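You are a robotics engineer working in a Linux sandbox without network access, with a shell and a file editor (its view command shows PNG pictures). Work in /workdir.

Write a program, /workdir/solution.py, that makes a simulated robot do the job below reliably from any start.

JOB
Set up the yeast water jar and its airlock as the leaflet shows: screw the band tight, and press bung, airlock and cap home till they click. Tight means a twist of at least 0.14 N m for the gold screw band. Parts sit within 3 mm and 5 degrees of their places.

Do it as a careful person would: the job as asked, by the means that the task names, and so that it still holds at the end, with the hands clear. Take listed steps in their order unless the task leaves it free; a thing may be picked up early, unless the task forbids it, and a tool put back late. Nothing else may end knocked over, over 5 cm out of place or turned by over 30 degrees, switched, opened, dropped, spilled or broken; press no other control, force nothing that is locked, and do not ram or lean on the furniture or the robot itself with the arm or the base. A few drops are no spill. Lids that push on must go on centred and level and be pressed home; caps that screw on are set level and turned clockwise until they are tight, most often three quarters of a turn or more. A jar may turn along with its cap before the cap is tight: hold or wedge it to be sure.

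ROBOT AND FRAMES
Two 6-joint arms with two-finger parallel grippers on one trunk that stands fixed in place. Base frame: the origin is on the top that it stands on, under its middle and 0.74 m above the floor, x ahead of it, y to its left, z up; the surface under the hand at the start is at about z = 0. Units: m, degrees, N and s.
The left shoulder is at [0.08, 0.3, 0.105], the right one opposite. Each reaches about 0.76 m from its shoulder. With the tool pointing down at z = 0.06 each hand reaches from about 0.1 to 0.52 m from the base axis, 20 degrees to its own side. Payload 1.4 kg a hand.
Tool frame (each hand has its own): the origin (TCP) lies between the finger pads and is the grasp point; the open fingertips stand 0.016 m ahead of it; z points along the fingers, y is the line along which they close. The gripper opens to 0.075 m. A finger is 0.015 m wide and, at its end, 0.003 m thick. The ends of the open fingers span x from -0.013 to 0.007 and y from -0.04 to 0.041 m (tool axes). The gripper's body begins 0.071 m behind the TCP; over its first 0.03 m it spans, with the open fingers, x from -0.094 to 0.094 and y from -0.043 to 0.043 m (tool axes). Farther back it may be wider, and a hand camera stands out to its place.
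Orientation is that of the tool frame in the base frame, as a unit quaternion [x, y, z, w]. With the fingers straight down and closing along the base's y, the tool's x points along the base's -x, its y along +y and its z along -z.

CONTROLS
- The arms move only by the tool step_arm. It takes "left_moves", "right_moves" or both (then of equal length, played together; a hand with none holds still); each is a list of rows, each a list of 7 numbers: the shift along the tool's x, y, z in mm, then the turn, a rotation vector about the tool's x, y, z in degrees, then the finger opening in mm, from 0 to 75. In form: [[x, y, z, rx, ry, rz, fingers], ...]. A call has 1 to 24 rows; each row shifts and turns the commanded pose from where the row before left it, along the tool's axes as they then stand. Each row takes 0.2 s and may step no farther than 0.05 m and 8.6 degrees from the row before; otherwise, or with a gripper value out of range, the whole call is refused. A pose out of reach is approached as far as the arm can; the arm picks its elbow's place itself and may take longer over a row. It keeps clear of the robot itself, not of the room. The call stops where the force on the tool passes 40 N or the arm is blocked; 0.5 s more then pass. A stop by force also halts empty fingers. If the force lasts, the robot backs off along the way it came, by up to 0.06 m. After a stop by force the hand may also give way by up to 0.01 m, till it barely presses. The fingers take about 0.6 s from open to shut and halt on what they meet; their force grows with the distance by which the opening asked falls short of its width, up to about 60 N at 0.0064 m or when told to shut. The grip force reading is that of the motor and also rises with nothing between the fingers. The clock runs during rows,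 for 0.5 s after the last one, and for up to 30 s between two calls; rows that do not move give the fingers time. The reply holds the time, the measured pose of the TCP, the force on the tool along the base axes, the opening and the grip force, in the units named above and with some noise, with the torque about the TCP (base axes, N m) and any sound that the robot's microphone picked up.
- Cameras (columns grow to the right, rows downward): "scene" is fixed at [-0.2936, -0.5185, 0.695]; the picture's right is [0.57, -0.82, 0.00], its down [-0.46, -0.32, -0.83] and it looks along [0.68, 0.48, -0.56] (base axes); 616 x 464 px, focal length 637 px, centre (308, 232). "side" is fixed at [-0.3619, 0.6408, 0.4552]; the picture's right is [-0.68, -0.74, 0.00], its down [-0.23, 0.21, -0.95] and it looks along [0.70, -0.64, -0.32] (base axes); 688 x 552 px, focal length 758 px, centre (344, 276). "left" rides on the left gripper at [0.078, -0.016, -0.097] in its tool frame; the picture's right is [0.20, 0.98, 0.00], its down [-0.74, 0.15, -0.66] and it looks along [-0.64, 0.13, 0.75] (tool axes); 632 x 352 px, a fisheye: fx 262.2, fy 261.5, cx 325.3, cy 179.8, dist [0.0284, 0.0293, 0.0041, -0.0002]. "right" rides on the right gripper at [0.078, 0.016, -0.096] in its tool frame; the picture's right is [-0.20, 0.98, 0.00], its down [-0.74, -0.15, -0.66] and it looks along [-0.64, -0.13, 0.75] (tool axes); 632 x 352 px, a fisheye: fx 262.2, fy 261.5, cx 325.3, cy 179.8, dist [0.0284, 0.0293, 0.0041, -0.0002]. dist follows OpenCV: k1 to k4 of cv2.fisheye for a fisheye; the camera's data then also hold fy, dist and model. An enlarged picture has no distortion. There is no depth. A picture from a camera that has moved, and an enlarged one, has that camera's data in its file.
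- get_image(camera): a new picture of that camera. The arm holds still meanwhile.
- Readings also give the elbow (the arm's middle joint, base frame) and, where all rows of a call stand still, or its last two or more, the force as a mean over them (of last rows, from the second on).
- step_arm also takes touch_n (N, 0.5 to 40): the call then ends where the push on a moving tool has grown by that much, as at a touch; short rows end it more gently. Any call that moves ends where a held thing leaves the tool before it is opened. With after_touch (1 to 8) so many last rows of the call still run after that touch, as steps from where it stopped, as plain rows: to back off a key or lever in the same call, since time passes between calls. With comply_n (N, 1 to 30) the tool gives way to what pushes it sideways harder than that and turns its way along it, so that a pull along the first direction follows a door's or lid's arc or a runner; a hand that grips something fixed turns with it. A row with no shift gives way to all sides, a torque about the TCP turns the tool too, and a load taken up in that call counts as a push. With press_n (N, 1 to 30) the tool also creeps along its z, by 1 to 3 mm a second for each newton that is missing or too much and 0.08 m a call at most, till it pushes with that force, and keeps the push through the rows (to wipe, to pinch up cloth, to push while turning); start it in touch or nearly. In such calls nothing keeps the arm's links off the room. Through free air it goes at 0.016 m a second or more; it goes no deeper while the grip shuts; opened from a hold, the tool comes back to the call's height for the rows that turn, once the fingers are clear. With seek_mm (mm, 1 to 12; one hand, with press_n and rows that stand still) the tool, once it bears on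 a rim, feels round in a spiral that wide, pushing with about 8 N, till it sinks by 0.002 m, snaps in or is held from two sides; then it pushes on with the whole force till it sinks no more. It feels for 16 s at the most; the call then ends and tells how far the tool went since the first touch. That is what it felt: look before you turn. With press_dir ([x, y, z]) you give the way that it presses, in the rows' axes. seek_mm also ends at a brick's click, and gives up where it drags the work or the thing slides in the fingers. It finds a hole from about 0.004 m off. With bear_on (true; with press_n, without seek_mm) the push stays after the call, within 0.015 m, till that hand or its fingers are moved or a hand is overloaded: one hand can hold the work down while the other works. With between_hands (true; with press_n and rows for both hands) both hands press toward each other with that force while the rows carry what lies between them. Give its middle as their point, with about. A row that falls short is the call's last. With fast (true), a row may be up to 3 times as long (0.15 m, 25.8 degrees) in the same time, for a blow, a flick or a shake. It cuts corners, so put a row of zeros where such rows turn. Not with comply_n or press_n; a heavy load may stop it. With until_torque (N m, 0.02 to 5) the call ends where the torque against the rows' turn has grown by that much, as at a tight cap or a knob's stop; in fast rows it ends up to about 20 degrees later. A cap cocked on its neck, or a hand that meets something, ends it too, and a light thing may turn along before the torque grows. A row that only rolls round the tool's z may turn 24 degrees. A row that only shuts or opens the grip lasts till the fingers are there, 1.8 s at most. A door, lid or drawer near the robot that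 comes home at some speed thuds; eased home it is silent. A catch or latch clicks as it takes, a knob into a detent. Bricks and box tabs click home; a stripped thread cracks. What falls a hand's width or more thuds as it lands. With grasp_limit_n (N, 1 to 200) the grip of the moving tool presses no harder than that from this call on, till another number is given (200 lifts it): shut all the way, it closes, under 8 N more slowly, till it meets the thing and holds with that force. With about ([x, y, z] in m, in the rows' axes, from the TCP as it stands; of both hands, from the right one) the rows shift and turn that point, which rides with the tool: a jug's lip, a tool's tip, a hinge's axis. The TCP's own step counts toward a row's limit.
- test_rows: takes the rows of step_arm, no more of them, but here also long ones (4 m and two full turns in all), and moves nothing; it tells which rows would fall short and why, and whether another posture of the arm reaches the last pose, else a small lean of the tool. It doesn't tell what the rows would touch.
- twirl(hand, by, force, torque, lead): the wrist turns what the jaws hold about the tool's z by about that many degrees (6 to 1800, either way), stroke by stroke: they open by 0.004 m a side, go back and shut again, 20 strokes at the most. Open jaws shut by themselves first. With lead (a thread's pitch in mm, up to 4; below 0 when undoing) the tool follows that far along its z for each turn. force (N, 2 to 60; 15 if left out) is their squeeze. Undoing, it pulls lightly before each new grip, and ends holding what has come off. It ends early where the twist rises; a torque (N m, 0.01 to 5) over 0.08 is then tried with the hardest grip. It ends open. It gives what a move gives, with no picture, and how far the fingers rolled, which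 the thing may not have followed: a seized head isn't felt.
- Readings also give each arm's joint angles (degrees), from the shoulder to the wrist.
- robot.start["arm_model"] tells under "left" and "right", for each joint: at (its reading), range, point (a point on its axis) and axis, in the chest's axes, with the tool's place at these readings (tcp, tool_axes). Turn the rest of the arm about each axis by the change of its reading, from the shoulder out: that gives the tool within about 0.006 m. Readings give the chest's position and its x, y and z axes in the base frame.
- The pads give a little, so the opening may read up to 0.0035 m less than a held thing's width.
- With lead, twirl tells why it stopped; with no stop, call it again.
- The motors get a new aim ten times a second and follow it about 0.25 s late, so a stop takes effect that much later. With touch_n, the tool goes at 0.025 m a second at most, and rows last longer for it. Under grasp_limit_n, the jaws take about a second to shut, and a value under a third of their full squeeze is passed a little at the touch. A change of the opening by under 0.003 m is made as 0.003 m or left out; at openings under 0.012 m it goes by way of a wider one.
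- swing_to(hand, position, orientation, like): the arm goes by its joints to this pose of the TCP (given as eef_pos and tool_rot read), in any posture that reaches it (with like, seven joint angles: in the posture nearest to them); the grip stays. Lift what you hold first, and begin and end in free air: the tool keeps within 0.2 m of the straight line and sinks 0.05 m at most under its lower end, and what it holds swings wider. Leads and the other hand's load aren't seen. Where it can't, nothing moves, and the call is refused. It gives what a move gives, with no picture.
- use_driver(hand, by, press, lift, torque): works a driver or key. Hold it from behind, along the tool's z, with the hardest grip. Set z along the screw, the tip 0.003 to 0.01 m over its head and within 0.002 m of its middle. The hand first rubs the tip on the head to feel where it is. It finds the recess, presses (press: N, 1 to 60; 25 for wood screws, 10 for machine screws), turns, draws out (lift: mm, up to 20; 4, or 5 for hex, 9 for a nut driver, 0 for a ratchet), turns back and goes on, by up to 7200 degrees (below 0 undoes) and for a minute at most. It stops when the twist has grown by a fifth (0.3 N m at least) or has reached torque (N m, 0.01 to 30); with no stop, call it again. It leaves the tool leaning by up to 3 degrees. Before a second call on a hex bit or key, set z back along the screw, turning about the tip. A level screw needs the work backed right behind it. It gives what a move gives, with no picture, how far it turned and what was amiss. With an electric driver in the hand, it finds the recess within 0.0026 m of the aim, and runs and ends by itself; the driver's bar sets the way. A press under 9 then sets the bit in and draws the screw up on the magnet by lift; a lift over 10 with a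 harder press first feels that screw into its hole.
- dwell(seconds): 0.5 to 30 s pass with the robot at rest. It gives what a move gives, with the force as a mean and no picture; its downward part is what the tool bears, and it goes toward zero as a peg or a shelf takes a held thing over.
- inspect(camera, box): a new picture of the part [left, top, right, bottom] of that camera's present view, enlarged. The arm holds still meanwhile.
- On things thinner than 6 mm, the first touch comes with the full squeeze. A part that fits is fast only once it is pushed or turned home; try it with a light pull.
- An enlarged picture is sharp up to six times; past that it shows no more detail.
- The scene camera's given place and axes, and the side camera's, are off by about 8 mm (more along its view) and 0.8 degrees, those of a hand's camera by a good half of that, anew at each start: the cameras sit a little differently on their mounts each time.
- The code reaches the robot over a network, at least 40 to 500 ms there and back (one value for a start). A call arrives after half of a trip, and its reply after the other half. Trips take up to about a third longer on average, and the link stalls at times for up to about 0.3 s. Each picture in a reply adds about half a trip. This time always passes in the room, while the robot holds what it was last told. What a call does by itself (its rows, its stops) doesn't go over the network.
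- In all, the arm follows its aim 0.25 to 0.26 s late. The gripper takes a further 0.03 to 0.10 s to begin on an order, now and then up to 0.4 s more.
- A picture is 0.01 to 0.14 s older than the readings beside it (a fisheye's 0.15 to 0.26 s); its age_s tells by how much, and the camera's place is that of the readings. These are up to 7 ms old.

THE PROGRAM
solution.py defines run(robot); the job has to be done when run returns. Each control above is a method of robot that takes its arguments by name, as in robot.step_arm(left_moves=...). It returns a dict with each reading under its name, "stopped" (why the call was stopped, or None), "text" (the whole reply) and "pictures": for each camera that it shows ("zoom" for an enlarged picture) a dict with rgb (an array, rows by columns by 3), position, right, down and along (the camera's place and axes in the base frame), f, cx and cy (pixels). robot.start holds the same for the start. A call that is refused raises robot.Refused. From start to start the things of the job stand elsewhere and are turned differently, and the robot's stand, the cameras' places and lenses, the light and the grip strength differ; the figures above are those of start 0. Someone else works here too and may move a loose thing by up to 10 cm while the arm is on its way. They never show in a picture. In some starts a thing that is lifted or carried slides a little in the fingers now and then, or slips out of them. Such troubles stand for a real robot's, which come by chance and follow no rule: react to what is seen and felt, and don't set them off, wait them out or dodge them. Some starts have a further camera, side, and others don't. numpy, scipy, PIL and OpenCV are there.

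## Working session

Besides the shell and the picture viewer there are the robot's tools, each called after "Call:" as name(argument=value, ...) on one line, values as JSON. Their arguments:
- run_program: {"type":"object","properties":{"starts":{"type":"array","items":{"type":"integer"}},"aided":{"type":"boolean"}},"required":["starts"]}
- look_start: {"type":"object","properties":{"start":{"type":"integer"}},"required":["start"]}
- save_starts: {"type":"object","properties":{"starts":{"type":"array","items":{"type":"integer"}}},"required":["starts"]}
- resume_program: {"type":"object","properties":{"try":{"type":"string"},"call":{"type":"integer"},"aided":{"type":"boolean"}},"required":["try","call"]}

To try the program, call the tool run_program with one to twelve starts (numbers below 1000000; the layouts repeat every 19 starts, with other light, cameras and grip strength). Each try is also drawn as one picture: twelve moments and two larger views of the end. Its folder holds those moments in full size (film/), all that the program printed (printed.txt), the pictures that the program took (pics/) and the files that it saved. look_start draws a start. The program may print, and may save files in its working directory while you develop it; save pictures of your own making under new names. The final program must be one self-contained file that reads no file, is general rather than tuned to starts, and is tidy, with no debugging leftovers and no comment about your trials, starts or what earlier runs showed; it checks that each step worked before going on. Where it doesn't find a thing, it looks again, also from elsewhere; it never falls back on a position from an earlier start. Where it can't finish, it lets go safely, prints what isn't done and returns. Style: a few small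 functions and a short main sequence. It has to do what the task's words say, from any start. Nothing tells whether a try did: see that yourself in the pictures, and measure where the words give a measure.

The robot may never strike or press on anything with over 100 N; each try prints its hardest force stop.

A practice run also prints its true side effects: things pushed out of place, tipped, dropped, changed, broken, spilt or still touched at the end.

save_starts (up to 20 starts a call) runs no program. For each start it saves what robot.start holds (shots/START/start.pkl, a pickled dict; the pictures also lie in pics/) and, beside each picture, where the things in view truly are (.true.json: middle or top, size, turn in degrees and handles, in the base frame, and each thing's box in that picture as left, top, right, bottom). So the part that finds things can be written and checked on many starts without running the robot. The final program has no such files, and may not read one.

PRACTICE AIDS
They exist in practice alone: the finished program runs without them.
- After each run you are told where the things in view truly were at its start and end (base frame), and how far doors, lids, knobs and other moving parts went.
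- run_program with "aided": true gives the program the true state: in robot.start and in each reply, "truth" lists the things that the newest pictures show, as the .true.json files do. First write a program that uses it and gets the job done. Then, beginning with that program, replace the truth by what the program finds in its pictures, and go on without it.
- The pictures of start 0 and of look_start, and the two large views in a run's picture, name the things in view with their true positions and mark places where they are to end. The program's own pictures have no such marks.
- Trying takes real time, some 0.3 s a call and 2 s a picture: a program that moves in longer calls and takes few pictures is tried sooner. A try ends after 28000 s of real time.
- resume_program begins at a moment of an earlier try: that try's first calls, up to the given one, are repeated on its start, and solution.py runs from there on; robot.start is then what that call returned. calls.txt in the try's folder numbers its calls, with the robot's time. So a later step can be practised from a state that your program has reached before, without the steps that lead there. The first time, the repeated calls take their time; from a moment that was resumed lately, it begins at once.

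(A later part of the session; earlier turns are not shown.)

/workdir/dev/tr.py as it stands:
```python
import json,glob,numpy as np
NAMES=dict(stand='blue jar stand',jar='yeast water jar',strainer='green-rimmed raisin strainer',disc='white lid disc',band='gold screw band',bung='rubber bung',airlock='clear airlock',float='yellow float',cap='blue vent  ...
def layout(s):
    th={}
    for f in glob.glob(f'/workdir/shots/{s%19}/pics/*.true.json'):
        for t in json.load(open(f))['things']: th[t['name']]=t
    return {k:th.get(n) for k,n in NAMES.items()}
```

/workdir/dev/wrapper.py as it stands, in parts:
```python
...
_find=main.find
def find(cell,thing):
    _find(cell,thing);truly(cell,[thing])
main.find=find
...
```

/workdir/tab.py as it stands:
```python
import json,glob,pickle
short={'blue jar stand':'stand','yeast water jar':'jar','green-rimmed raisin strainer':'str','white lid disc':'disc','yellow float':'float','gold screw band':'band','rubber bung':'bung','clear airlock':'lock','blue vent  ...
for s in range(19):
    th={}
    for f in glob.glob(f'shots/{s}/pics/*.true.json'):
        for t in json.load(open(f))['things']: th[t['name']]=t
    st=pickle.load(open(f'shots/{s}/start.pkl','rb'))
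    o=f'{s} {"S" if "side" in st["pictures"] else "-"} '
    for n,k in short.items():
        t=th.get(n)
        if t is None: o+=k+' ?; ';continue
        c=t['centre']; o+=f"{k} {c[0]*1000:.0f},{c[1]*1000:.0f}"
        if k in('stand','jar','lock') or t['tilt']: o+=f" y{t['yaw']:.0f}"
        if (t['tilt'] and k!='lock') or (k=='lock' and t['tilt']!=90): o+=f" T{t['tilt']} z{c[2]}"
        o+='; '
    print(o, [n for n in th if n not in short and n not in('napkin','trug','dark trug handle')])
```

```bash
cd /workdir; cat src/f_pick.py
```

```text
# ---------------------------------------------------------------- picking up

APPROACHES = [(8, 0, 1), (4, 0, 2), (3, 2, 3.5), (3, -2, 3.5)]      # room beside the part, offset from it (mm), risk


class Step:
    """How a part is held and put on its base. Heights (mm) are those of its foot on the base: where it enters,
    where it is let go and where it sits. The pad point (x, z) grips its axis at one of the grip heights."""

    def __init__(self, part, base, heights, grip_heights, width, pad, tilts, squeeze, push=0, screwed=False):
        self.part, self.base, self.squeeze, self.push, self.screwed = part, base, squeeze, push, screwed
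        self.entry, self.release, self.seat = np.array(heights) * MM
        self.grip_heights, self.width = np.array(grip_heights) * MM, width * MM
        self.pad, self.tilts = np.array([pad[0], 0, pad[1]]) * MM, np.array(tilts) * DEG
        self.back = pose(p=-UP * (45 * MM + part.height - self.grip_heights[0]))
        self.spins = np.arange(0, 360, 90 if part.core else 6) * DEG
        self.fast, self.clicked, self.brought, self.share, self.troubles = not (push or screwed), False, False, 0, 0

    def grip(self, tilt, height):
        R = aimed(0, tilt)
        return inv(pose(R, height * UP - R @ self.pad))

    def over_base(self, height, spin=0.0):
        return self.base.pose @ pose(turn(2, spin), height * UP)

    def misplacement(self):
        """How far the part is from its seat: sideways, in height and in tilt."""
        T = inv(self.base.pose) @ self.part.pose
        return norm(T[:2, 3]), T[2, 3] - self.seat, np.arccos(min(T[2, 2], 1))

    def entered(self):
        if self.part.pose is None:
            return False
        aside, high, tilt = self.misplacement()
        return aside < 6 * MM and -6 * MM < high < self.entry - self.seat - 2.5 * MM and tilt < 12 * DEG

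    def in_place(self):
        return self.fast and self.entered() and (self.clicked or (np.abs(self.misplacement()) < [2.8 * MM, 2.8 * MM, 4.5 * DEG]).all())

    def done(self):
        """Whether the part is in its place, or else sunk in its base beyond the fingers' reach."""
        return self.in_place() or self.entered() and self.seat + self.misplacement()[1] + self.part.height < self.entry

    def seated(self):
        """The part's pose on its seat: level, and centred if it has snapped in."""
        T = inv(self.base.pose) @ self.part.pose
        return self.over_base(self.seat) @ pose(turn(2, heading(T[:3, 0])), T[:3, 3] * [1, 1, 0] * (not self.push))

    def from_any_side(self):
        """The step for taking the part where it lies awkwardly."""
        step = copy(self)
        step.pad, step.tilts = np.array([0, 0, 11]) * MM, np.arange(-130, 131, 10) * DEG
        return step

    def from_above(self):
        """The step for taking the part again where it has entered, to push harder."""
        step = copy(self)
        if self.tilts.min() < 0:
            step.grip_heights, step.pad = [self.part.height - 8 * MM], np.array([3, 0, 15]) * MM
            step.tilts, step.back = np.arange(5, 41, 5) * DEG, pose(p=-UP * 50 * MM)
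        return step


def make_steps(cell):
    low, steep = np.arange(5, 41, 5), np.r_[-90:-29:5, 30:91:5]
    return [Step(cell.jar, cell.stand, (40, 12.5, 12.5), [80], 57.6, (0, 5), np.arange(25, 81, 5), 40),
            Step(cell.strainer, cell.jar, (126, 109.5, 102.6), [21], 46.5, (3, 15), low, 15),
            Step(cell.disc, cell.strainer, (29, 22.8, 22.8), [15], 27, (3, 15), low, 25),
            Step(cell.band, cell.disc, (8.7, -2.5, -8.6), [8], 57, (3, 15), low, 25, screwed=True),
            Step(cell.bung, cell.disc, (20, 8, 8), [16.5], 28, (3, 15), low, 8, push=22),
            Step(cell.airlock, cell.bung, (23, 4, 4), [52, 65, 38], 38, (0, 8), steep, 15, push=24),
            Step(cell.float, cell.airlock, (75, 53, 26), [31], 24, (3, 11), np.r_[low[:5], steep], 15),
            Step(cell.cap, cell.airlock, (75, 65, 65), [6.5], 45, (3, 15), low, 15, push=22)]


def strain(q):
    """How awkward a posture is; infinite out of reach."""
    cost = (8 * DEG / room(q)) ** 2 + (q[..., 4] / (45 * DEG)) ** 2 + (q[..., 5] / (110 * DEG)) ** 2 + (35 * DEG / q[..., 2]) ** 4
    return np.where(room(q) > 1.5 * DEG, cost, np.inf)


def hold_costs(cell, arm, step, tools, gap, push=0, leeway=0):
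    """What speaks against each of these tool poses for taking or leaving the part."""
    q = arm.joints(np.stack([tools, tools @ step.back, shifted(tools, 40 * MM * UP)]))
    pushing = q[0] + arm.yielding(q[0], -push * UP, (0, 0, 0))
    cost = strain(np.concatenate([q, [pushing]])).mean(0) + (arm.overreach(q[0], pushing) / 0.12) ** 2
    able = np.isfinite(cost)
    for ignore, wanted in [((step.part,), 1 * MM), ((step.part, cell.board), 6 * MM)] if able.any() else ():
        free = cell.clearance(arm, q[:2, able], gap, ignore, parked(cell.other(arm))).min(0) + leeway
        cost[able] += np.where(free > 0.3 * MM, wanted / free, np.inf)
    return cost


def plan_grasp(cell, step, start, goals, push):
    """The arm, opening, grip and spin that suit best for taking the part from the start to one of the goals.
    The more has gone wrong, the more is left to chance, so as to try other ways."""
    best = (np.inf, None)
    for rank, height in enumerate(step.grip_heights):
        for arm in cell.arms if best[0] > 9 + rank else ():
            for tilt in step.tilts:
                grip = step.grip(tilt, height)
                there = hold_costs(cell, arm, step, goals @ inv(grip), step.width + 8 * MM, push)
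                cost = there.min() + ((abs(tilt) - 25 * DEG) / (50 * DEG)) ** 2 + rank / 2 + step.screwed * 20 / (1 + np.isfinite(there).sum())
                cost += random.uniform(0, 2 * step.troubles)
                for margin, aside, risk in APPROACHES:
                    if cost + risk < best[0]:
                        opening, off_centre = step.width + 2 * margin * MM, shifted(grip, [0, aside * MM, 0])
                        here = hold_costs(cell, arm, step, start @ pose(turn(2, step.spins)) @ inv(off_centre), opening)
                        here += random.uniform(0, step.troubles, len(here))
                        if cost + risk + here.min() < best[0]:
                            best = (cost + risk + here.min(), (arm, opening, off_centre, step.spins[here.argmin()]), tilt / DEG, height / MM, aside)
    note('plan', step.part.name, best[0], *([best[1][0].side, best[1][1] / MM, *best[2:]] if best[1] else []))
    return best[:2]


def plan_fitting(cell, step, start):
    return plan_grasp(cell, step, start, step.over_base(step.release, step.spins), step.push)


def holds(arm, step):
    return -8 * MM < arm.gap - step.width < 1.5 * MM


def take(cell, step, arm, opening, grip, spin):
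    """Closes the fingers on the part, after a close look at it."""
    part = step.part
    grasp = lambda: part.pose @ pose(turn(2, spin)) @ inv(grip)
    cell.park(cell.other(arm))
    arm.jaws(75 * MM)
    cell.travel(arm, arm.joints(grasp() @ step.back))
    view, expected = arm.look(part.centre(), field(part)), part.pose
    share = locate([view], part, [expected], sideways(view, part.centre(), 12 * MM, 0.8 * MM), 3, spread(5, 3), cell.standing())
    note('pregrasp', share, untwist(inv(expected) @ part.pose) / spread(1, 1), arm.q / DEG)
    SHOW([view], [part], cell)
    if share < 1.15 * part.least:
        part.pose = expected
        raise Trouble(f'the {part.name} is not where it was')
    arm.opening, arm.at_part = opening, True
    arm.go(arm.joints(grasp() @ step.back))
    arm.go(arm.joints(shifted(grasp(), 6 * MM * UP)), 0.25)
    arm.settle(grasp(), np.eye(4), 0.6 * MM, above=5.5 * MM)
    arm.sink(shifted(grasp(), 0.8 * MM * UP), np.eye(4))
    note('sunk', untwist(inv(grasp()) @ arm.tool()) / spread(1, 1), (arm.tool() - grasp())[:3, 3] / MM)
    arm.jaws(0, step.squeeze)
    arm.grip = inv(arm.tool()) @ part.pose @ pose(turn(2, spin))
    arm.grip[1, 3] -= apply(arm.grip, UP * apply(inv(grip), step.pad)[2])[1]        # the jaws centre it
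    arm.relax()
    note('gripped', arm.gap / MM, untwist(inv(grasp()) @ arm.tool()) / spread(1, 1))
    if not holds(arm, step):
        raise Trouble(f'the {part.name} is not between the fingers')
    arm.held = part


def lift(arm, height=40 * MM):
    with suppress(Blocked):
        arm.withdraw(shifted(arm.tool(), height * UP))


def carry(cell, arm, step, goals, height, push=0):
    """Brings the held part this high over the best of the goals, and returns that."""
    costs = hold_costs(cell, arm, step, goals @ inv(arm.grip), step.width + 8 * MM, push, leeway=3 * MM)
    if not np.isfinite(costs.min()):
        raise Blocked(f'the {step.part.name} cannot be set there as it is held')
    goal = goals[costs.argmin()]
    cell.travel(arm, arm.joints(shifted(goal, (height + 10 * MM) * UP) @ inv(arm.grip)))
    arm.go(arm.joints(shifted(goal, height * UP) @ inv(arm.grip)), 0.3)
    return goal


def let_go(arm, step):
    """Takes the push off, opens the fingers and draws them back."""
    arm.play(arm.glide(arm.aim, arm.q, 0.3))
    if arm.held:
        step.part.pose, step.part.squash[1], arm.held = arm.tool() @ arm.grip, 1, None
    arm.jaws(max(arm.gap, step.width) + 16 * MM)
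    arm.at_part = False
    with suppress(Blocked):
        arm.withdraw(arm.tool() @ step.back)


def free_places(cell, step):
    """Poses in which to put the part down, the roomiest and handiest first."""
    part = step.part
    spots = apply(cell.board.pose, grid(np.arange(-0.12, 0.1, 0.02), np.arange(-0.36, 0.37, 0.02), [BOARD_TOP])) * [1, 1, 0]
    space = np.min([thing.distance(spots + 0.02 * UP) for thing in cell.standing(cell.board, part)], 0)
    cost = np.where(space > part.height / 2 + 15 * MM, 0.01 / np.clip(space, 1e-3, 0.1), np.inf) + norm(spots - [0.3, 0, 0], axis=1)
    best = []
    while len(best) < 6 and np.isfinite(cost.min()):
        best.append(spots[cost.argmin()])
        cost[norm(spots - best[-1], axis=1) < 0.07] = np.inf
    standing = [resting(cell, part, spot, 0, [0]) for spot in best if part is not cell.airlock]
    lying = [resting(cell, part, spot, part.leans[0], range(0, 360, 45)) for spot in best if part is not cell.jar]
    return [place for places in standing + lying for place in places]


def put_down(cell, arm, step, place):
    goal = carry(cell, arm, step, place @ pose(turn(2, step.spins)), 15 * MM)
    arm.settle(goal, arm.grip, 2 * MM, above=10 * MM)
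    arm.sink(shifted(goal, -2 * MM * UP), arm.grip)
    let_go(arm, step)
    step.part.pose = goal


def set_aside(cell, arm, step):
    for place in free_places(cell, step):
        with suppress(Blocked):
            return put_down(cell, arm, step, place)
    raise Trouble(f'there is no place for the {step.part.name}')


def plan_relay(cell, step, limit):
    """A grasp and a place for the part from which it is easier to fit, if both cost less than the limit."""
    for place in free_places(cell, step):
        if plan_fitting(cell, step, place)[0] < min(limit, 10 + step.troubles):
            cost, plan = plan_grasp(cell, step.from_any_side(), step.part.pose, place @ pose(turn(2, step.spins)), 0)
            if cost < limit:
                return plan, place
    return None, None


def pick(cell, step):
    """Lifts the part, by way of a better place if it lies awkwardly. Returns the arm that has it."""
    cost, plan = plan_fitting(cell, step, step.part.pose)
    detour, place = plan_relay(cell, step, cost - 3) if cost > 13 + step.troubles else (None, None)
    if detour:
        take(cell, step, *detour)
        lift(detour[0])
        put_down(cell, detour[0], step, place)
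        _, plan = plan_fitting(cell, step, step.part.pose)
    plan = plan or plan_fitting(cell, step.from_any_side(), step.part.pose)[1]
    if not plan:
        raise Trouble(f'no hand can take the {step.part.name} as it lies')
    take(cell, step, *plan)
    lift(plan[0])
    return plan[0]


def take_again(cell, step):
    """Grips the part where it has entered its base. Returns the arm that has it."""
    _, plan = plan_fitting(cell, step, step.part.pose)
    if not plan:
        raise Trouble(f'no hand can take the {step.part.name} on the jar')
    take(cell, step, *plan)
    return plan[0]
```

```bash
cd /workdir; cat src/g_place.py src/h_main.py
```

```text
# ---------------------------------------------------------------- putting on

PITCH, TWIST_STEP = 4 * MM, 4 * DEG
TIGHT = 0.28        # N m above the running twist; 0.14 is asked


def watch(cell, arm, step):
    """Brings the other arm's camera to where it sees the joint from the side."""
    watcher, point = cell.other(arm), step.over_base(step.entry)[:3, 3]
    own = heading((arm.tool() @ arm.eye())[:3, 3] - point)
    for farthest, highest in [(0.3, 35), (0.42, 55)]:
        q, eyes = cell.viewpoints(watcher, point, (0.17, farthest), (8, highest), 60000)
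        cost = 3 * np.abs(np.cos(heading(eyes - point) - own)) + norm(eyes - point, axis=1) / 0.15 + 0.3 * strain(q)
        with suppress(Blocked):
            return cell.travel_to_any(watcher, q[np.argsort(cost)])
    raise Blocked(f'the {watcher.side} camera cannot get a view of the {step.base.name}')


def gauge(cell, arm, step):
    """Both cameras' views of the joint, each set right by the things that stand there, and those of them that count."""
    below, above = min(step.entry, 75 * MM), min(step.part.height, 60 * MM)
    point, size = step.over_base(step.entry + (above - below) / 2)[:3, 3], 0.13 if below > 30 * MM else 0.1
    near, firm, hidden, views = cell.stack[-3:], cell.stack[-3:], [*cell.stack, step.part], []
    if cell.bung in cell.stack:         # the disc, with all that is pressed into it, has play under the band
        near, firm = cell.stack[3:], [thing for thing in cell.stack[3:] if thing not in (cell.band, cell.float)]
    for looker in (arm, cell.other(arm)):
        view = looker.look(point, size)
        for things, reach in [(near, 7 * MM), (firm, 3 * MM)]:
            shifts = sideways(view, point, reach, reach / 18)
            votes = sum(edge_votes(view, thing, shifts, 2, hidden, cell.hands())[0] for thing in things)
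            view.pose = shifted(view.pose, -shifts[votes.argmax()])
        share = fit([view], firm, {view: spread(1.5, 0.3)}, hidden, cell.hands(), (6, 4, 3, 2))
        note(' gauge', looker.side, (view.pose - looker.tool() @ looker.eye())[:3, 3] / MM, share)
        views.append(view)
    return views, firm


def refine(cell, step, views, stack):
    """Fits the part, the views and those things under it that have play all together."""
    free = {step.part: spread(3, 3), **{view: spread(1, 0.2) for view in views}}
    free.update({thing: spread([0.2, 0.2, 0.01], [0.01, 0.01, 0.2]) for thing in stack if cell.bung not in stack})
    shares = fit(views, [step.part, *stack], free, cell.stack, cell.hands(), (3, 2, 2))
    note(' refine', shares, 'on base', untwist(inv(step.base.pose) @ step.part.pose) / spread(1, 1))
    SHOW(views, [step.part, *stack], cell)
    if max(share / thing.least for share, thing in zip(shares[1:], stack)) < 0.9:
        raise Trouble(f'the {step.base.name} is not where it was')
    if shares[0] < 0.9 * step.part.least:
        raise Trouble(f'the {step.part.name} is not seen over the {step.base.name}')
    return shares[0]


def measure(cell, arm, step, rough):
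    """Finds where the held part is over its base; rough allows for its having slid in the fingers."""
    part = step.part
    part.pose, part.squash[1] = arm.tool() @ arm.grip, min(1, (arm.gap + 1.5 * MM) / step.width)
    views, stack = gauge(cell, arm, step)
    tool, near = views[0].pose @ inv(arm.eye()), np.arange(-1.5, 1.6, 0.5)
    share = locate(views, part, [part.pose], grid(near, near, near) * MM, 2, spread(3, 3), cell.stack, cell.hands())
    if rough or share < 0.85 * step.share:
        pivot, far, first = tool @ pose(p=step.pad), np.arange(-9, 9.1, 0.6), (share, part.pose)
        poses = pivot @ pose(turn(1, np.arange(-12, 13, 3) * DEG)) @ inv(pivot) @ tool @ arm.grip
        share = locate(views, part, poses, grid(far, near[1::2], far) * MM @ tool[:3, :3].T, 2, spread(3, 3), cell.stack, cell.hands(), 3)
        note(' rough', first[0], share)
        share, part.pose = max(first, (share, part.pose), key=lambda entry: entry[0])
    refine(cell, step, views, stack)
    note(' measure', untwist(inv(arm.tool() @ arm.grip) @ part.pose) / spread(1, 1), arm.gap / MM)
    arm.grip, step.share = inv(arm.tool()) @ part.pose, share


def aligned(arm, step, height):
    """The held part's pose on its base's axis at this height, with its spin changed as little as may be."""
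    spin = heading((inv(step.base.pose) @ arm.tool() @ arm.grip)[:3, 0])
    return step.over_base(height, spin - wrap(spin, np.pi / 2) if step.part.core else spin)


def foot_height(arm, step):
    return (inv(step.base.pose) @ arm.tool() @ arm.grip)[2, 3]


def centre(cell, arm, step, height, above=0):
    """Moves and measures by turns until the part needs hardly any more."""
    for count in range(4):
        if arm.settle(aligned(arm, step, height), arm.grip, 0.4 * MM, above) < 0.8 * MM or count == 3:
            return
        measure(cell, arm, step, False)


def bearing(arm, goal, force):
    """The aim that takes the held part to the goal and pushes it down with this force."""
    q = arm.joints(goal @ inv(arm.grip))
    return q + arm.lead(q - arm.q) + arm.load(q) + arm.yielding(q, -force * UP, arm.grip[:3, 3])


def bear(arm, step, height, force):
    arm.play(arm.glide(arm.aim, bearing(arm, aligned(arm, step, height), force), 0.15))
    now = inv(aligned(arm, step, 0)) @ arm.tool() @ arm.grip
    note('bear', force, height / MM, untwist(now) / spread(1, 1), arm.force, arm.gap / MM, arm.overreach(arm.q, arm.aim) / MM, arm.snapped)


def enter(cell, arm, step):
    """Lowers the part into its base; where it bears on the rim, lifts it and aims anew."""
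    for _ in range(3):
        measure(cell, arm, step, True)
        centre(cell, arm, step, step.entry, above=9 * MM)
        arm.sink(step.over_base(step.entry - 3 * MM), arm.grip)
        note('dip', (inv(step.base.pose) @ arm.tool() @ arm.grip)[:3, 3] / MM, step.entry / MM, arm.force)
        for force in (0, 2):
            bear(arm, step, step.release, force)
            if foot_height(arm, step) < step.entry - 3.5 * MM:
                break
        hanging = arm.grip
        measure(cell, arm, step, False)
        if step.entered():
            if step.push:               # it is to be pressed home where it hung, not where it has dragged its base
                drag = arm.tool()[:2, :3] @ (apply(arm.grip @ inv(hanging), step.pad) - step.pad)
                arm.grip = shifted(arm.grip, -np.clip(drag, -1.5 * MM, 1.5 * MM) @ arm.tool()[:2, :3])
            return
        lift(arm, 12 * MM)
    raise Trouble(f'the {step.part.name} does not go into the {step.base.name}')


def put_on(cell, arm, step):
    carry(cell, arm, step, step.over_base(step.release, step.spins), step.entry - step.release + 15 * MM, step.push)
    step.brought = True
    watch(cell, arm, step)
    enter(cell, arm, step)
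    if step.part is cell.float:
        centre(cell, arm, step, step.release)


def upright(arm):
    return arm.tool()[2, 2] < -0.7


def press(arm, step):
    """Pushes harder and harder, as far as the arm can in this posture. Returns whether the part is home."""
    bear(arm, step, step.seat, 2)
    arm.jaws(0, 40)
    most = 0.135 if upright(arm) else 0.1
    for force in np.arange(3.5, 31, 1.5):
        aim = bearing(arm, aligned(arm, step, step.seat), force)
        if arm.snapped or room(aim) < 0 or arm.overreach(arm.q, aim) > most or arm.send([(arm.aim + aim) / 2, aim]):
            break
        note('press', force, untwist(inv(aligned(arm, step, 0)) @ arm.tool() @ arm.grip) / spread(1, 1), arm.force, arm.gap / MM, arm.overreach(arm.q, arm.aim) / MM, arm.snapped)
    return arm.snapped or force > 26


def arc(cell, arm, step, way):
    """The held part's spins, in small turns one way round from here, as far as the arm can follow."""
    now = inv(step.base.pose) @ arm.tool() @ arm.grip
    spins = heading(now[:3, 0]) + way * TWIST_STEP * np.arange(50)
    q = arm.joints(step.over_base(now[2, 3], spins) @ inv(arm.grip))
    able = (room(q) > 4 * DEG) & (cell.clearance(arm, q, 75 * MM, cell.stack) > 5 * MM)
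    able[:able[:6].argmax()] = True
    return spins[:max(np.argmin([*able, False]), 2)]


def screw(cell, arm, step):
    """Turns the held part clockwise, stroke by stroke. Returns whether the twist rose well above the running twist."""
    twists, start = [], foot_height(arm, step)
    height = lambda: max(start - len(twists) * TWIST_STEP * PITCH / (2 * np.pi), step.seat)
    cell.park(cell.other(arm))
    while len(twists) < 300:
        for spin in arc(cell, arm, step, -1)[1:]:
            arm.play([bearing(arm, step.over_base(height(), spin), 3)])
            twists.append(arm.torque[2])
            if twists[-1] > np.clip(np.median(twists), 0.05, 0.2) + TIGHT:
                note('twists', len(twists), (np.array(twists) * 100).astype(int), foot_height(arm, step) / MM)
                return True
        arm.relax()
        arm.jaws(75 * MM)
        back = step.over_base(height(), arc(cell, arm, step, 1))
        note('stroke', len(twists), len(back), foot_height(arm, step) / MM, height() / MM)
        q = arm.joints(back @ inv(arm.grip))
        arm.play(q + arm.lead(3 * np.gradient(q, axis=0)))
        arm.relax()
        arm.settle(back[-1], arm.grip, 0.9 * MM)
        arm.jaws(0, step.squeeze)
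    return False


def check(cell, arm, step):
    """Measures how the part sits on its base. Returns the share of its outline that is seen."""
    part = step.part
    seat = part.pose = step.over_base(step.seat, heading((inv(step.base.pose) @ part.pose)[:3, 0]))
    views, stack = gauge(cell, arm, step)
    shifts = grid(*[np.arange(-3, 3.1, 0.75)] * 2, np.arange(-3, 14, 0.5)) * MM
    locate(views, part, [seat], shifts, 2, spread(2, 2), cell.stack, cell.hands())
    share = refine(cell, step, views, stack)
    note('check', part.name, np.array(step.misplacement()) / [MM, MM, DEG], step.fast, step.done())
    return share


def SHOW(*a):
    pass


# ---------------------------------------------------------------- the job

def work(cell, step):
    """Brings the part to its seat and fastens it; one that has entered already is only fastened."""
    again = step.entered() and (step.push or step.screwed)
    hold = step.from_above() if again else step
    arm = take_again(cell, hold) if again else pick(cell, step)
    arm.snapped = False
    if not again:
        put_on(cell, arm, step)
    if step.push:
        step.fast, step.clicked = press(arm, hold), arm.snapped
    if step.screwed and upright(arm):
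        step.fast = screw(cell, arm, hold)
    let_go(arm, hold)
    if again or step.screwed:
        watch(cell, arm, step)
    check(cell, arm, step)


def free_hands(cell, step):
    """Leaves the part on its base or on the board, and parks both arms."""
    for arm in cell.arms:
        if arm.held:
            arm.relax()
            arm.jaws(0, step.squeeze)
            step.part.pose = arm.tool() @ arm.grip
            if not holds(arm, step):
                arm.held = None
            elif not step.entered():
                lift(arm)
                cell.park(cell.other(arm))
                set_aside(cell, arm, step)
                step.brought = False
        if arm.at_part:
            let_go(arm, step)
    for arm in cell.arms:
        with suppress(Blocked):
            cell.park(arm)


def look_on_base(cell, step):
    """Whether the part is seen on its base."""
    was, point = step.part.pose, step.over_base(step.entry)[:3, 3]
    step.part.pose = step.over_base(step.seat, 0)
    with suppress(Trouble):
        arm = min(cell.arms, key=lambda arm: norm(arm.base[:3, 3] - point))
        aim_camera(cell, arm, point, 0, (15, 45))
        watch(cell, arm, step)
        if check(cell, arm, step) > 1.25 * step.part.least:
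            return True
    step.part.pose = was
    return False


def recover(cell, step):
    """Frees the hands and finds out where things are now."""
    at_stack, thorough = step.brought, step.troubles > 1
    free_hands(cell, step)
    if at_stack or thorough:
        with suppress(Trouble):
            find_stack(cell)
    if thorough:
        for thing in cell.loose():
            if thing is not step.part:
                with suppress(Trouble):
                    find(cell, thing)
    if not (step.brought and look_on_base(cell, step)):
        step.brought = False
        find(cell, step.part, step.troubles // 2)


def assemble(cell, step):
    """Works at the step until the part is seen to sit right. Returns whether it does."""
    troubled = step.part.pose is None
    for _ in range(8):
        try:
            if troubled:
                recover(cell, step)
            troubled = cell.searching = False
            if not step.done():
                work(cell, step)
            if step.done():
                return True
        except cell.troubles as trouble:
            print(f'{step.part.name}: {trouble}')
            note('TROUBLE', step.part.name, trouble)
            step.troubles, troubled = step.troubles + 1, True
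    return False


def run(robot):
    cell = Cell(robot)
    steps = make_steps(cell)
    step, undone = steps[0], [step.part.name for step in steps]
    try:
        rise(cell)
        survey(cell)
        for step in steps:
            if not assemble(cell, step):
                break
            if step.in_place():
                undone.remove(step.part.name)
            step.part.pose = step.seated()
            cell.stack.append(step.part)
    except cell.troubles as trouble:
        print(trouble)
    with suppress(*cell.troubles):
        free_hands(cell, step)
    print('Not done: ' + ', '.join(undone) if undone else 'Done.')
```

```bash
cd /workdir; sed -i 's/^def find(cell,thing):/def find(cell,thing,*a):/; s/_find(cell,thing);truly/_find(cell,thing,*a);truly/' dev/wrapper.py; cp dev/wrapper.py solution.py; for s in 173 175 177 178; do echo "=== $s"; tail -22 runs/033_start$s/log.txt | cut -c1-220; done
```

```text
=== 173
spot disc [290. 330.] [0.88 0.27 0.31 0.43]
   truth disc [310. 330.  22.] 0 believed [296.62 330.29  23.05] 0.08
CHECKPOINT jar call 102 t 217.6
plan jar 1.81 left 73.6 30.0 80.0 0
pregrasp 0.41 [-2.39  3.79 -8.79  0.47 -0.2   1.46] [16.14  1.95 94.2  51.59  7.83 14.57]
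  -> show00
sunk [-0.44  0.24 -0.33  0.4   0.88 -0.04] [0.21 0.24 0.5 ]
gripped 60.1 [-0.41  0.98  0.16  0.17  0.94 -0.04]
TROUBLE jar the jar is not between the fingers
  File "/workdir/dev/main.py", line 1554, in assemble
    work(cell, step)
    ~~~~^^^^^^^^^^^^
  File "/workdir/dev/main.py", line 1479, in work
    arm = take_again(cell, hold) if again else pick(cell, step)
                                               ~~~~^^^^^^^^^^^^
  File "/workdir/dev/main.py", line 1262, in pick
    take(cell, step, *plan)
    ~~~~^^^^^^^^^^^^^^^^^^^
  File "/workdir/dev/main.py", line 1179, in take
    raise Trouble(f'the {part.name} is not between the fingers')

cpu 59 t 243.9
=== 175
  -> show05
check jar [ 0.96 -0.64  0.07] True True
   truth stand [329.   2.  32.] 0 believed [324.37  -6.73  32.  ] 0.0
   truth jar [330.   2.  87.] 0 believed [325.34  -6.48  86.86] 0.07
CHECKPOINT strainer call 166 t 282.6
plan strainer 6.05 right 62.5 20.0 21.0 0
pregrasp 0.72 [-0.72 -1.4   1.41  0.05 -0.05  0.01] [80.9  42.83 49.28 65.75  5.12 27.22]
  -> show06
TROUBLE strainer the right arm stopped: out of reach
  File "/workdir/dev/main.py", line 1170, in take
    arm.settle(grasp(), np.eye(4), 0.6 * MM, above=5.5 * MM)
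    ~~~~~~~~~~^^^^^^^^^^^^^^^^^^^^^^^^^^^^^^^^^^^^^^^^^^^^^^
  File "/workdir/dev/main.py", line 301, in settle
    self.nudge(step)
    ~~~~~~~~~~^^^^^^
  File "/workdir/dev/main.py", line 269, in nudge
    self.play([rest, rest + way * self.kick[which], rest])
    ~~~~~~~~~^^^^^^^^^^^^^^^^^^^^^^^^^^^^^^^^^^^^^^^^^^^^^
  File "/workdir/dev/main.py", line 233, in play
    raise Trouble(f'the {self.side} arm stopped: {stop}')

cpu 66 t 316.0
=== 177
plan cap inf
plan cap inf
plan cap inf
plan cap inf
plan cap inf
plan cap inf
plan cap inf
plan cap inf
plan cap inf
plan cap inf
plan cap inf
TROUBLE cap no hand can take the cap as it lies
  File "/workdir/dev/main.py", line 1554, in assemble
    work(cell, step)
    ~~~~^^^^^^^^^^^^
  File "/workdir/dev/main.py", line 1479, in work
    arm = take_again(cell, hold) if again else pick(cell, step)
                                               ~~~~^^^^^^^^^^^^
  File "/workdir/dev/main.py", line 1261, in pick
    raise Trouble(f'no hand can take the {step.part.name} as it lies')

cpu 185 t 1272.2
=== 178
   truth band [364.  12. 151.] 0 believed [366.3   19.67 151.47] 0.01
   truth bung [366.  12. 169.] 0 believed [367.56  19.7  169.41] 1.02
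CHECKPOINT airlock call 607 t 812.0
plan airlock 9.82 right 54.0 90.0 52.0 0
pregrasp 0.38 [ 3.67  3.83  0.11 -0.36 -0.43 -0.  ] [-3.83 36.72 62.87 74.89 41.39 83.53]
  -> show30
sunk [-0.41 -0.07 -0.99  0.7  -0.26 -0.01] [-0.13  0.36  1.  ]
gripped 0.0 [ 1.73 -0.53  1.25  0.99 -0.18 -0.26]
TROUBLE airlock the airlock is not between the fingers
  File "/workdir/dev/main.py", line 1554, in assemble
    work(cell, step)
    ~~~~^^^^^^^^^^^^
  File "/workdir/dev/main.py", line 1479, in work
    arm = take_again(cell, hold) if again else pick(cell, step)
                                               ~~~~^^^^^^^^^^^^
  File "/workdir/dev/main.py", line 1262, in pick
    take(cell, step, *plan)
    ~~~~^^^^^^^^^^^^^^^^^^^
  File "/workdir/dev/main.py", line 1179, in take
    raise Trouble(f'the {part.name} is not between the fingers')

cpu 135 t 852.4
```

```bash
cd /workdir; for s in 176 189; do echo "=== $s"; tail -16 runs/033_start$s/log.txt | cut -c1-220; done; ls runs/033_start173 runs/033_start173/* | head -60; cat dev/lg.sh dev/sl.py dev/cpl.py
```

```text
=== 176
sunk [-0.23  0.44  1.21 -0.54  0.64  0.05] [ 0.15  0.39 -1.24]
gripped 36.8 [-0.22  0.46  1.23 -0.54  0.64  0.05]
TROUBLE airlock the right arm stopped: stopped in row 10 (right hand): the held thing left the tool; the commanded pose is now the measured one
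  File "/workdir/dev/main.py", line 1194, in carry
    cell.travel(arm, arm.joints(shifted(goal, (height + 10 * MM) * UP) @ inv(arm.grip)))
    ~~~~~~~~~~~^^^^^^^^^^^^^^^^^^^^^^^^^^^^^^^^^^^^^^^^^^^^^^^^^^^^^^^^^^^^^^^^^^^^^^^^^
  File "/workdir/dev/main.py", line 715, in travel
    arm.go(q, 0.5 if arm.held is self.jar else 0.8)
    ~~~~~~^^^^^^^^^^^^^^^^^^^^^^^^^^^^^^^^^^^^^^^^^
  File "/workdir/dev/main.py", line 245, in go
    self.play([start] + self.glide(start, q + self.load(q) + ahead, pace))
    ~~~~~~~~~^^^^^^^^^^^^^^^^^^^^^^^^^^^^^^^^^^^^^^^^^^^^^^^^^^^^^^^^^^^^^
  File "/workdir/dev/main.py", line 233, in play
    raise Trouble(f'the {self.side} arm stopped: {stop}')

cpu 135 t 817.8
=== 189
sunk [ 0.16  0.55 -0.47 -0.28  0.38  0.04] [-0.6   0.12  0.42]
gripped 37.4 [ 0.42  1.01  1.59 -0.54  0.59  0.03]
TROUBLE airlock the right arm stopped: stopped in row 1 (right hand): the held thing left the tool; the commanded pose is now the measured one
  File "/workdir/dev/main.py", line 1194, in carry
    cell.travel(arm, arm.joints(shifted(goal, (height + 10 * MM) * UP) @ inv(arm.grip)))
    ~~~~~~~~~~~^^^^^^^^^^^^^^^^^^^^^^^^^^^^^^^^^^^^^^^^^^^^^^^^^^^^^^^^^^^^^^^^^^^^^^^^^
  File "/workdir/dev/main.py", line 715, in travel
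    arm.go(q, 0.5 if arm.held is self.jar else 0.8)
    ~~~~~~^^^^^^^^^^^^^^^^^^^^^^^^^^^^^^^^^^^^^^^^^
  File "/workdir/dev/main.py", line 245, in go
    self.play([start] + self.glide(start, q + self.load(q) + ahead, pace))
    ~~~~~~~~~^^^^^^^^^^^^^^^^^^^^^^^^^^^^^^^^^^^^^^^^^^^^^^^^^^^^^^^^^^^^^
  File "/workdir/dev/main.py", line 233, in play
    raise Trouble(f'the {self.side} arm stopped: {stop}')

cpu 133 t 938.7
runs/033_start173/calls.txt
runs/033_start173/film.png
runs/033_start173/log.txt
runs/033_start173/main_used.py
runs/033_start173/printed.txt
runs/033_start173/rec.pkl
runs/033_start173/sent.pkl
runs/033_start173/show00.jpg
runs/033_start173/solution.py

runs/033_start173:
calls.txt
film
film.png
log.txt
main_used.py
pics
printed.txt
rec.pkl
sent.pkl
show00.jpg
solution.py

runs/033_start173/film:
00_0s.png
01_18s.png
02_30s.png
03_49s.png
04_72s.png
05_87s.png
06_105s.png
07_122s.png
08_150s.png
09_186s.png
10_208s.png
11_244s.png

runs/033_start173/pics:
000_left.json
000_left.png
000_right.json
000_right.png
000_scene.json
000_scene.png
000_side.json
000_side.png
009_left.json
009_left.png
013_left.json
013_left.png
016_left.json
016_left.png
020_left.json
020_left.png
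024_zoom.json
024_zoom.png
027_zoom.json
027_zoom.png
031_zoom.json
031_zoom.png
#!/bin/bash
# lg.sh start from to
f=$(ls -d /workdir/runs/*$1 | tail -1)/log.txt
awk -v a="$2" -v b="$3" '$0~"CHECKPOINT "a{p=1} b!=""&&$0~"CHECKPOINT "b{p=0} p' $f | grep -v -E "^  File|^    |^$|${4:-^ gauge|^press}" | sed -z 's/\n  -> show/ s/g' | sed 's/  */ /g' | cut -c1-170
import pickle,sys,glob,numpy as np
sys.path.insert(0,'/workdir/dev')
from main import *
np.set_printoptions(linewidth=200,suppress=True,precision=1)
S=pickle.load(open(sorted(glob.glob(f'/workdir/runs/*{sys.argv[1]}/sent.pkl'))[-1],'rb'))
for s in S:
    t=float(s['text'].split()[1])
    if float(sys.argv[2])<t<float(sys.argv[3]) and (len(sys.argv)<5 or s['side'][0]==sys.argv[4]):
        gap=[l for l in s['text'].splitlines() if l.startswith(s['side']+'_finger_gap')][0].split()[1]
        base=pose(p=[.06,.3 if s['side']=='left' else -.3,.105]);print(t,s['side'][0],*s['by'][1:],len(s['aims']),(chain(s['q'],base)[6][:3,3]*1e3).round().astype(int),s['q']/DEG,(s['aims'][-1]-s['q'])/DEG,s['force'].round().astype(int),gap,s['stop'] or '',*[l for l in s['text'].splitlines() if l.startswith('heard')])
import sys,pickle,glob;sys.path.insert(0,'/workdir/dev')
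import main
from main import *
np.set_printoptions(linewidth=200,suppress=True,precision=1)
def cp(start,k):
    fs=sorted(glob.glob(f'/workdir/cp/{start}_*.pkl'),key=lambda f:float(f.split('_')[-1][:-4]))
    d,_,n=pickle.load(open(fs[k],'rb'));cell=Cell.__new__(Cell);cell.__dict__.update(d);return cell
def why(cell,arm,q,gap,ignore=()):
    points,radii=arm_spheres(arm,q,gap,ignore);root,rr,points,radii=points[:5],radii[:5],points[7:],radii[7:];x,y,z=points.T
    g={'table':z,'trunk':np.hypot(x+.03,y)-.08,**{t.name:t.distance(points) for t in cell.standing(*ignore)}}
    g={k:((v-radii).min()*1e3,(v-radii).argmin()) for k,v in g.items()}
    g['own']=(((norm(points[4:,None]-root,axis=-1)-rr).min(-1)-radii[4:]).min()*1e3,0)
    return ' '.join('%s %.0f(%d)'%(k,*v) for k,v in sorted(g.items(),key=lambda e:e[1])[:3])
```

```bash
cd /workdir; cat runs/033_start173/log.txt | head -50 | cut -c1-200; python3 tab.py | sed -n 1,30p | cut -c1-250
```

```text
sight left 0.06
sight left 0.54
sight left 0.73
sight left 0.68
sight left 2.02
sight left 1.7
sight left 2.04
sight right 2.03
sight right 2.02
sight right 2.03
sight right 2.03
sight right 2.04
sight right 2.04
sight right 2.04
board [358.99  70.85   1.16]
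spot rest [406. -94.] [0.82]
   truth rest [410. -95.  23.] 0 believed [401.81 -93.58  22.74] 0.13
spot band [494. 258.] [0.68 0.53 0.42]
   truth band [505. 256.  22.] 0 believed [493.12 259.31  21.47] 0.21
spot jar [462. 394.] [0.55]
   truth jar [467. 388.  75.] 0 believed [454.6  392.54  74.57] 0.36
spot strainer [290.  66.] [0.71 0.41 0.27]
   truth strainer [302.  61.  27.] 0 believed [291.42  60.51  25.53] 0.39
spot cap [ 366. -170.] [0.78 0.37 0.46]
   truth cap [ 374. -171.   18.] 0 believed [ 365.93 -169.26   18.04] 0.27
spot float [ 242. -242.] [0.73 0.41 0.44]
   truth float [ 247. -244.   30.] 0 believed [ 238.57 -242.71   34.34] 0.54
spot bung [278. -46.] [0.66 0.34 0.41 0.3 ]
   truth bung [285. -46.  24.] 0 believed [276.62 -43.55  22.81] 1.27
spot airlock [ 470. -150.] [0.23 0.45 0.36 0.2 ]
   truth airlock [ 502. -164.   31.] 90 believed [ 494.21 -160.5    31.24] 89.51
spot disc [290. 330.] [0.88 0.27 0.31 0.43]
   truth disc [310. 330.  22.] 0 believed [296.62 330.29  23.05] 0.08
CHECKPOINT jar call 102 t 217.6
plan jar 1.81 left 73.6 30.0 80.0 0
pregrasp 0.41 [-2.39  3.79 -8.79  0.47 -0.2   1.46] [16.14  1.95 94.2  51.59  7.83 14.57]
  -> show00
sunk [-0.44  0.24 -0.33  0.4   0.88 -0.04] [0.21 0.24 0.5 ]
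gripped 60.1 [-0.41  0.98  0.16  0.17  0.94 -0.04]
TROUBLE jar the jar is not between the fingers
  File "/workdir/dev/main.py", line 1554, in assemble
    work(cell, step)
    ~~~~^^^^^^^^^^^^
  File "/workdir/dev/main.py", line 1479, in work
    arm = take_again(cell, hold) if again else pick(cell, step)
                                               ~~~~^^^^^^^^^^^^
  File "/workdir/dev/main.py", line 1262, in pick
    take(cell, step, *plan)
    ~~~~^^^^^^^^^^^^^^^^^^^
  File "/workdir/dev/main.py", line 1179, in take
0 S stand 335,37 y177; jar 444,188 y178; str 225,233; disc 310,330; float 250,-186; band 385,278; bung 212,76; lock 344,-156 y12; cap 344,-229; rest 410,-95; board 370,70; leaf 645,-170;  []
1 S stand 357,101 y108; jar 490,179 y-169; str 225,218; disc 321,251; float 175,42 y-90 T90 z0.012; band 505,300; bung 229,-94; lock 440,-38 y-11; cap 367,-177; rest 410,-95; board 370,70; leaf 650,-155;  []
2 S stand 437,35 y19; jar 467,388 y8; str 302,61; disc 310,330; float 247,-244; band 505,256; bung 285,-46; lock 502,-164 y-75; cap 374,-171; rest 410,-95; board 370,70; leaf 645,-170;  []
3 S stand 300,20 y-90; jar 419,350 y46; str 151,224; disc 260,280; float 158,-29; band 424,53; bung 155,70; lock 451,-173 y-15; cap 316,-306; rest 360,-145; board 320,20; leaf 595,-220;  []
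4 S stand 329,2 y-70; jar 324,197 y-163; str 163,202; disc 260,280; float 229,-289; band 382,336; bung 223,-211; lock 411,-268 y69; cap 336,-283; rest 360,-145; board 320,20; leaf 595,-220;  []
5 S stand 356,41 y162; jar 495,88 y129; str 218,209; disc 310,330; float 171,25 y88 T90 z0.012; band 492,322; bung 284,172; lock 348,-127 y-99; cap 425,-228; rest 410,-95; board 370,70; leaf 648,-171;  []
6 S stand 418,78 y-121; jar 490,239 y24; str 234,172; disc 310,330; float 225,-39; band 445,389; bung 277,0; lock 411,-196 y-15; cap 464,-254; rest 410,-95; board 370,70; leaf 648,-190;  []
7 S stand 364,12 y-177; jar 502,127 y-21; str 252,116; disc 310,230; float 273,-288; band 388,269; bung 218,-321; lock 504,-125 y103; cap 458,-275; rest 410,-195; board 370,-30; leaf 646,-256;  []
8 S stand 382,215 y94; jar 435,346 y74; str 221,157; disc 328,373; float 228,-67; band 424,477; bung 291,-16; lock 463,103 y82; cap 439,-147; rest 410,5; board 370,170; leaf 645,-70;  []
9 S stand 300,120 y-90; jar 421,103 y110; str 165,178; disc 260,380; float 250,-209; band 454,292; bung 192,87; lock 326,-240 y-142; cap 448,-147; rest 360,-45; board 320,120; leaf 595,-120;  []
10 S stand 435,81 y38; jar 435,381 y-116; str 237,194; disc 310,330; float 275,134; band 503,260; bung 248,-174; lock 504,-99 y-45; cap 430,-189; rest 410,-95; board 370,70; leaf 645,-170;  []
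11 S stand 376,-76 y0; jar 397,283 y120; str 255,-189; disc 310,230; float 232,-123; band 515,-8; bung 218,-73; lock 461,-306 y37; cap 429,-384; rest 410,-195; board 370,-30; leaf 645,-270;  []
12 S stand 390,19 y-135; jar 382,254 y-156; str 166,199; disc 260,280; float 184,8; band 358,340; bung 159,-170; lock 441,-221 y-18; cap 306,-283; rest 360,-145; board 320,20; leaf 595,-220;  []
13 S stand 337,36 y88; jar 506,339 y-14; str 257,265; disc 310,330; float 210,-211; band 373,157; bung 277,134; lock 494,7 y-77; cap 370,-240; rest 410,-95; board 370,70; leaf 645,-170;  []
14 S stand 377,-63 y-93; jar 446,82 y-84; str 209,165; disc 310,230; float 261,-310; band 389,311; bung 260,-142; lock 447,-256 y-173; cap 447,-310; rest 410,-195; board 370,-30; leaf 645,-270;  []
15 S stand 342,13 y-166; jar 477,94 y5; str 229,199; disc 328,168; float 202,-15; band 480,324; bung 272,-103; lock 506,-106 y53; cap 401,-350; rest 410,-145; board 370,20; leaf 645,-220;  ['picket fence', 'slotted drying block']
16 S stand 460,67 y-89; jar 401,254 y83; str 280,144; disc 310,330; float 176,-15 y-90 T89 z0.012; band 365,434; bung 216,167; lock 411,-280 y-83; cap 366,-189; rest 410,-95; board 370,70; leaf 645,-170;  []
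17 S stand 350,170 y-90; jar 471,470 y-135; str 232,233; disc 327,375; float 224,-85; band 477,191; bung 250,-5; lock 377,69 y10 T44 z0.041; cap 469,-139; rest 410,5; board 370,170; leaf 645,-70;  []
18 S stand 284,14 y-135; jar 433,50 y-109; str 162,205; disc 260,280; float 129,14 y95 T89 z0.012; band 383,282; bung 221,-114; lock 435,-280 y-117; cap 301,-244; rest 360,-145; board 320,20; leaf 595,-220;  ['small tower storey']
```

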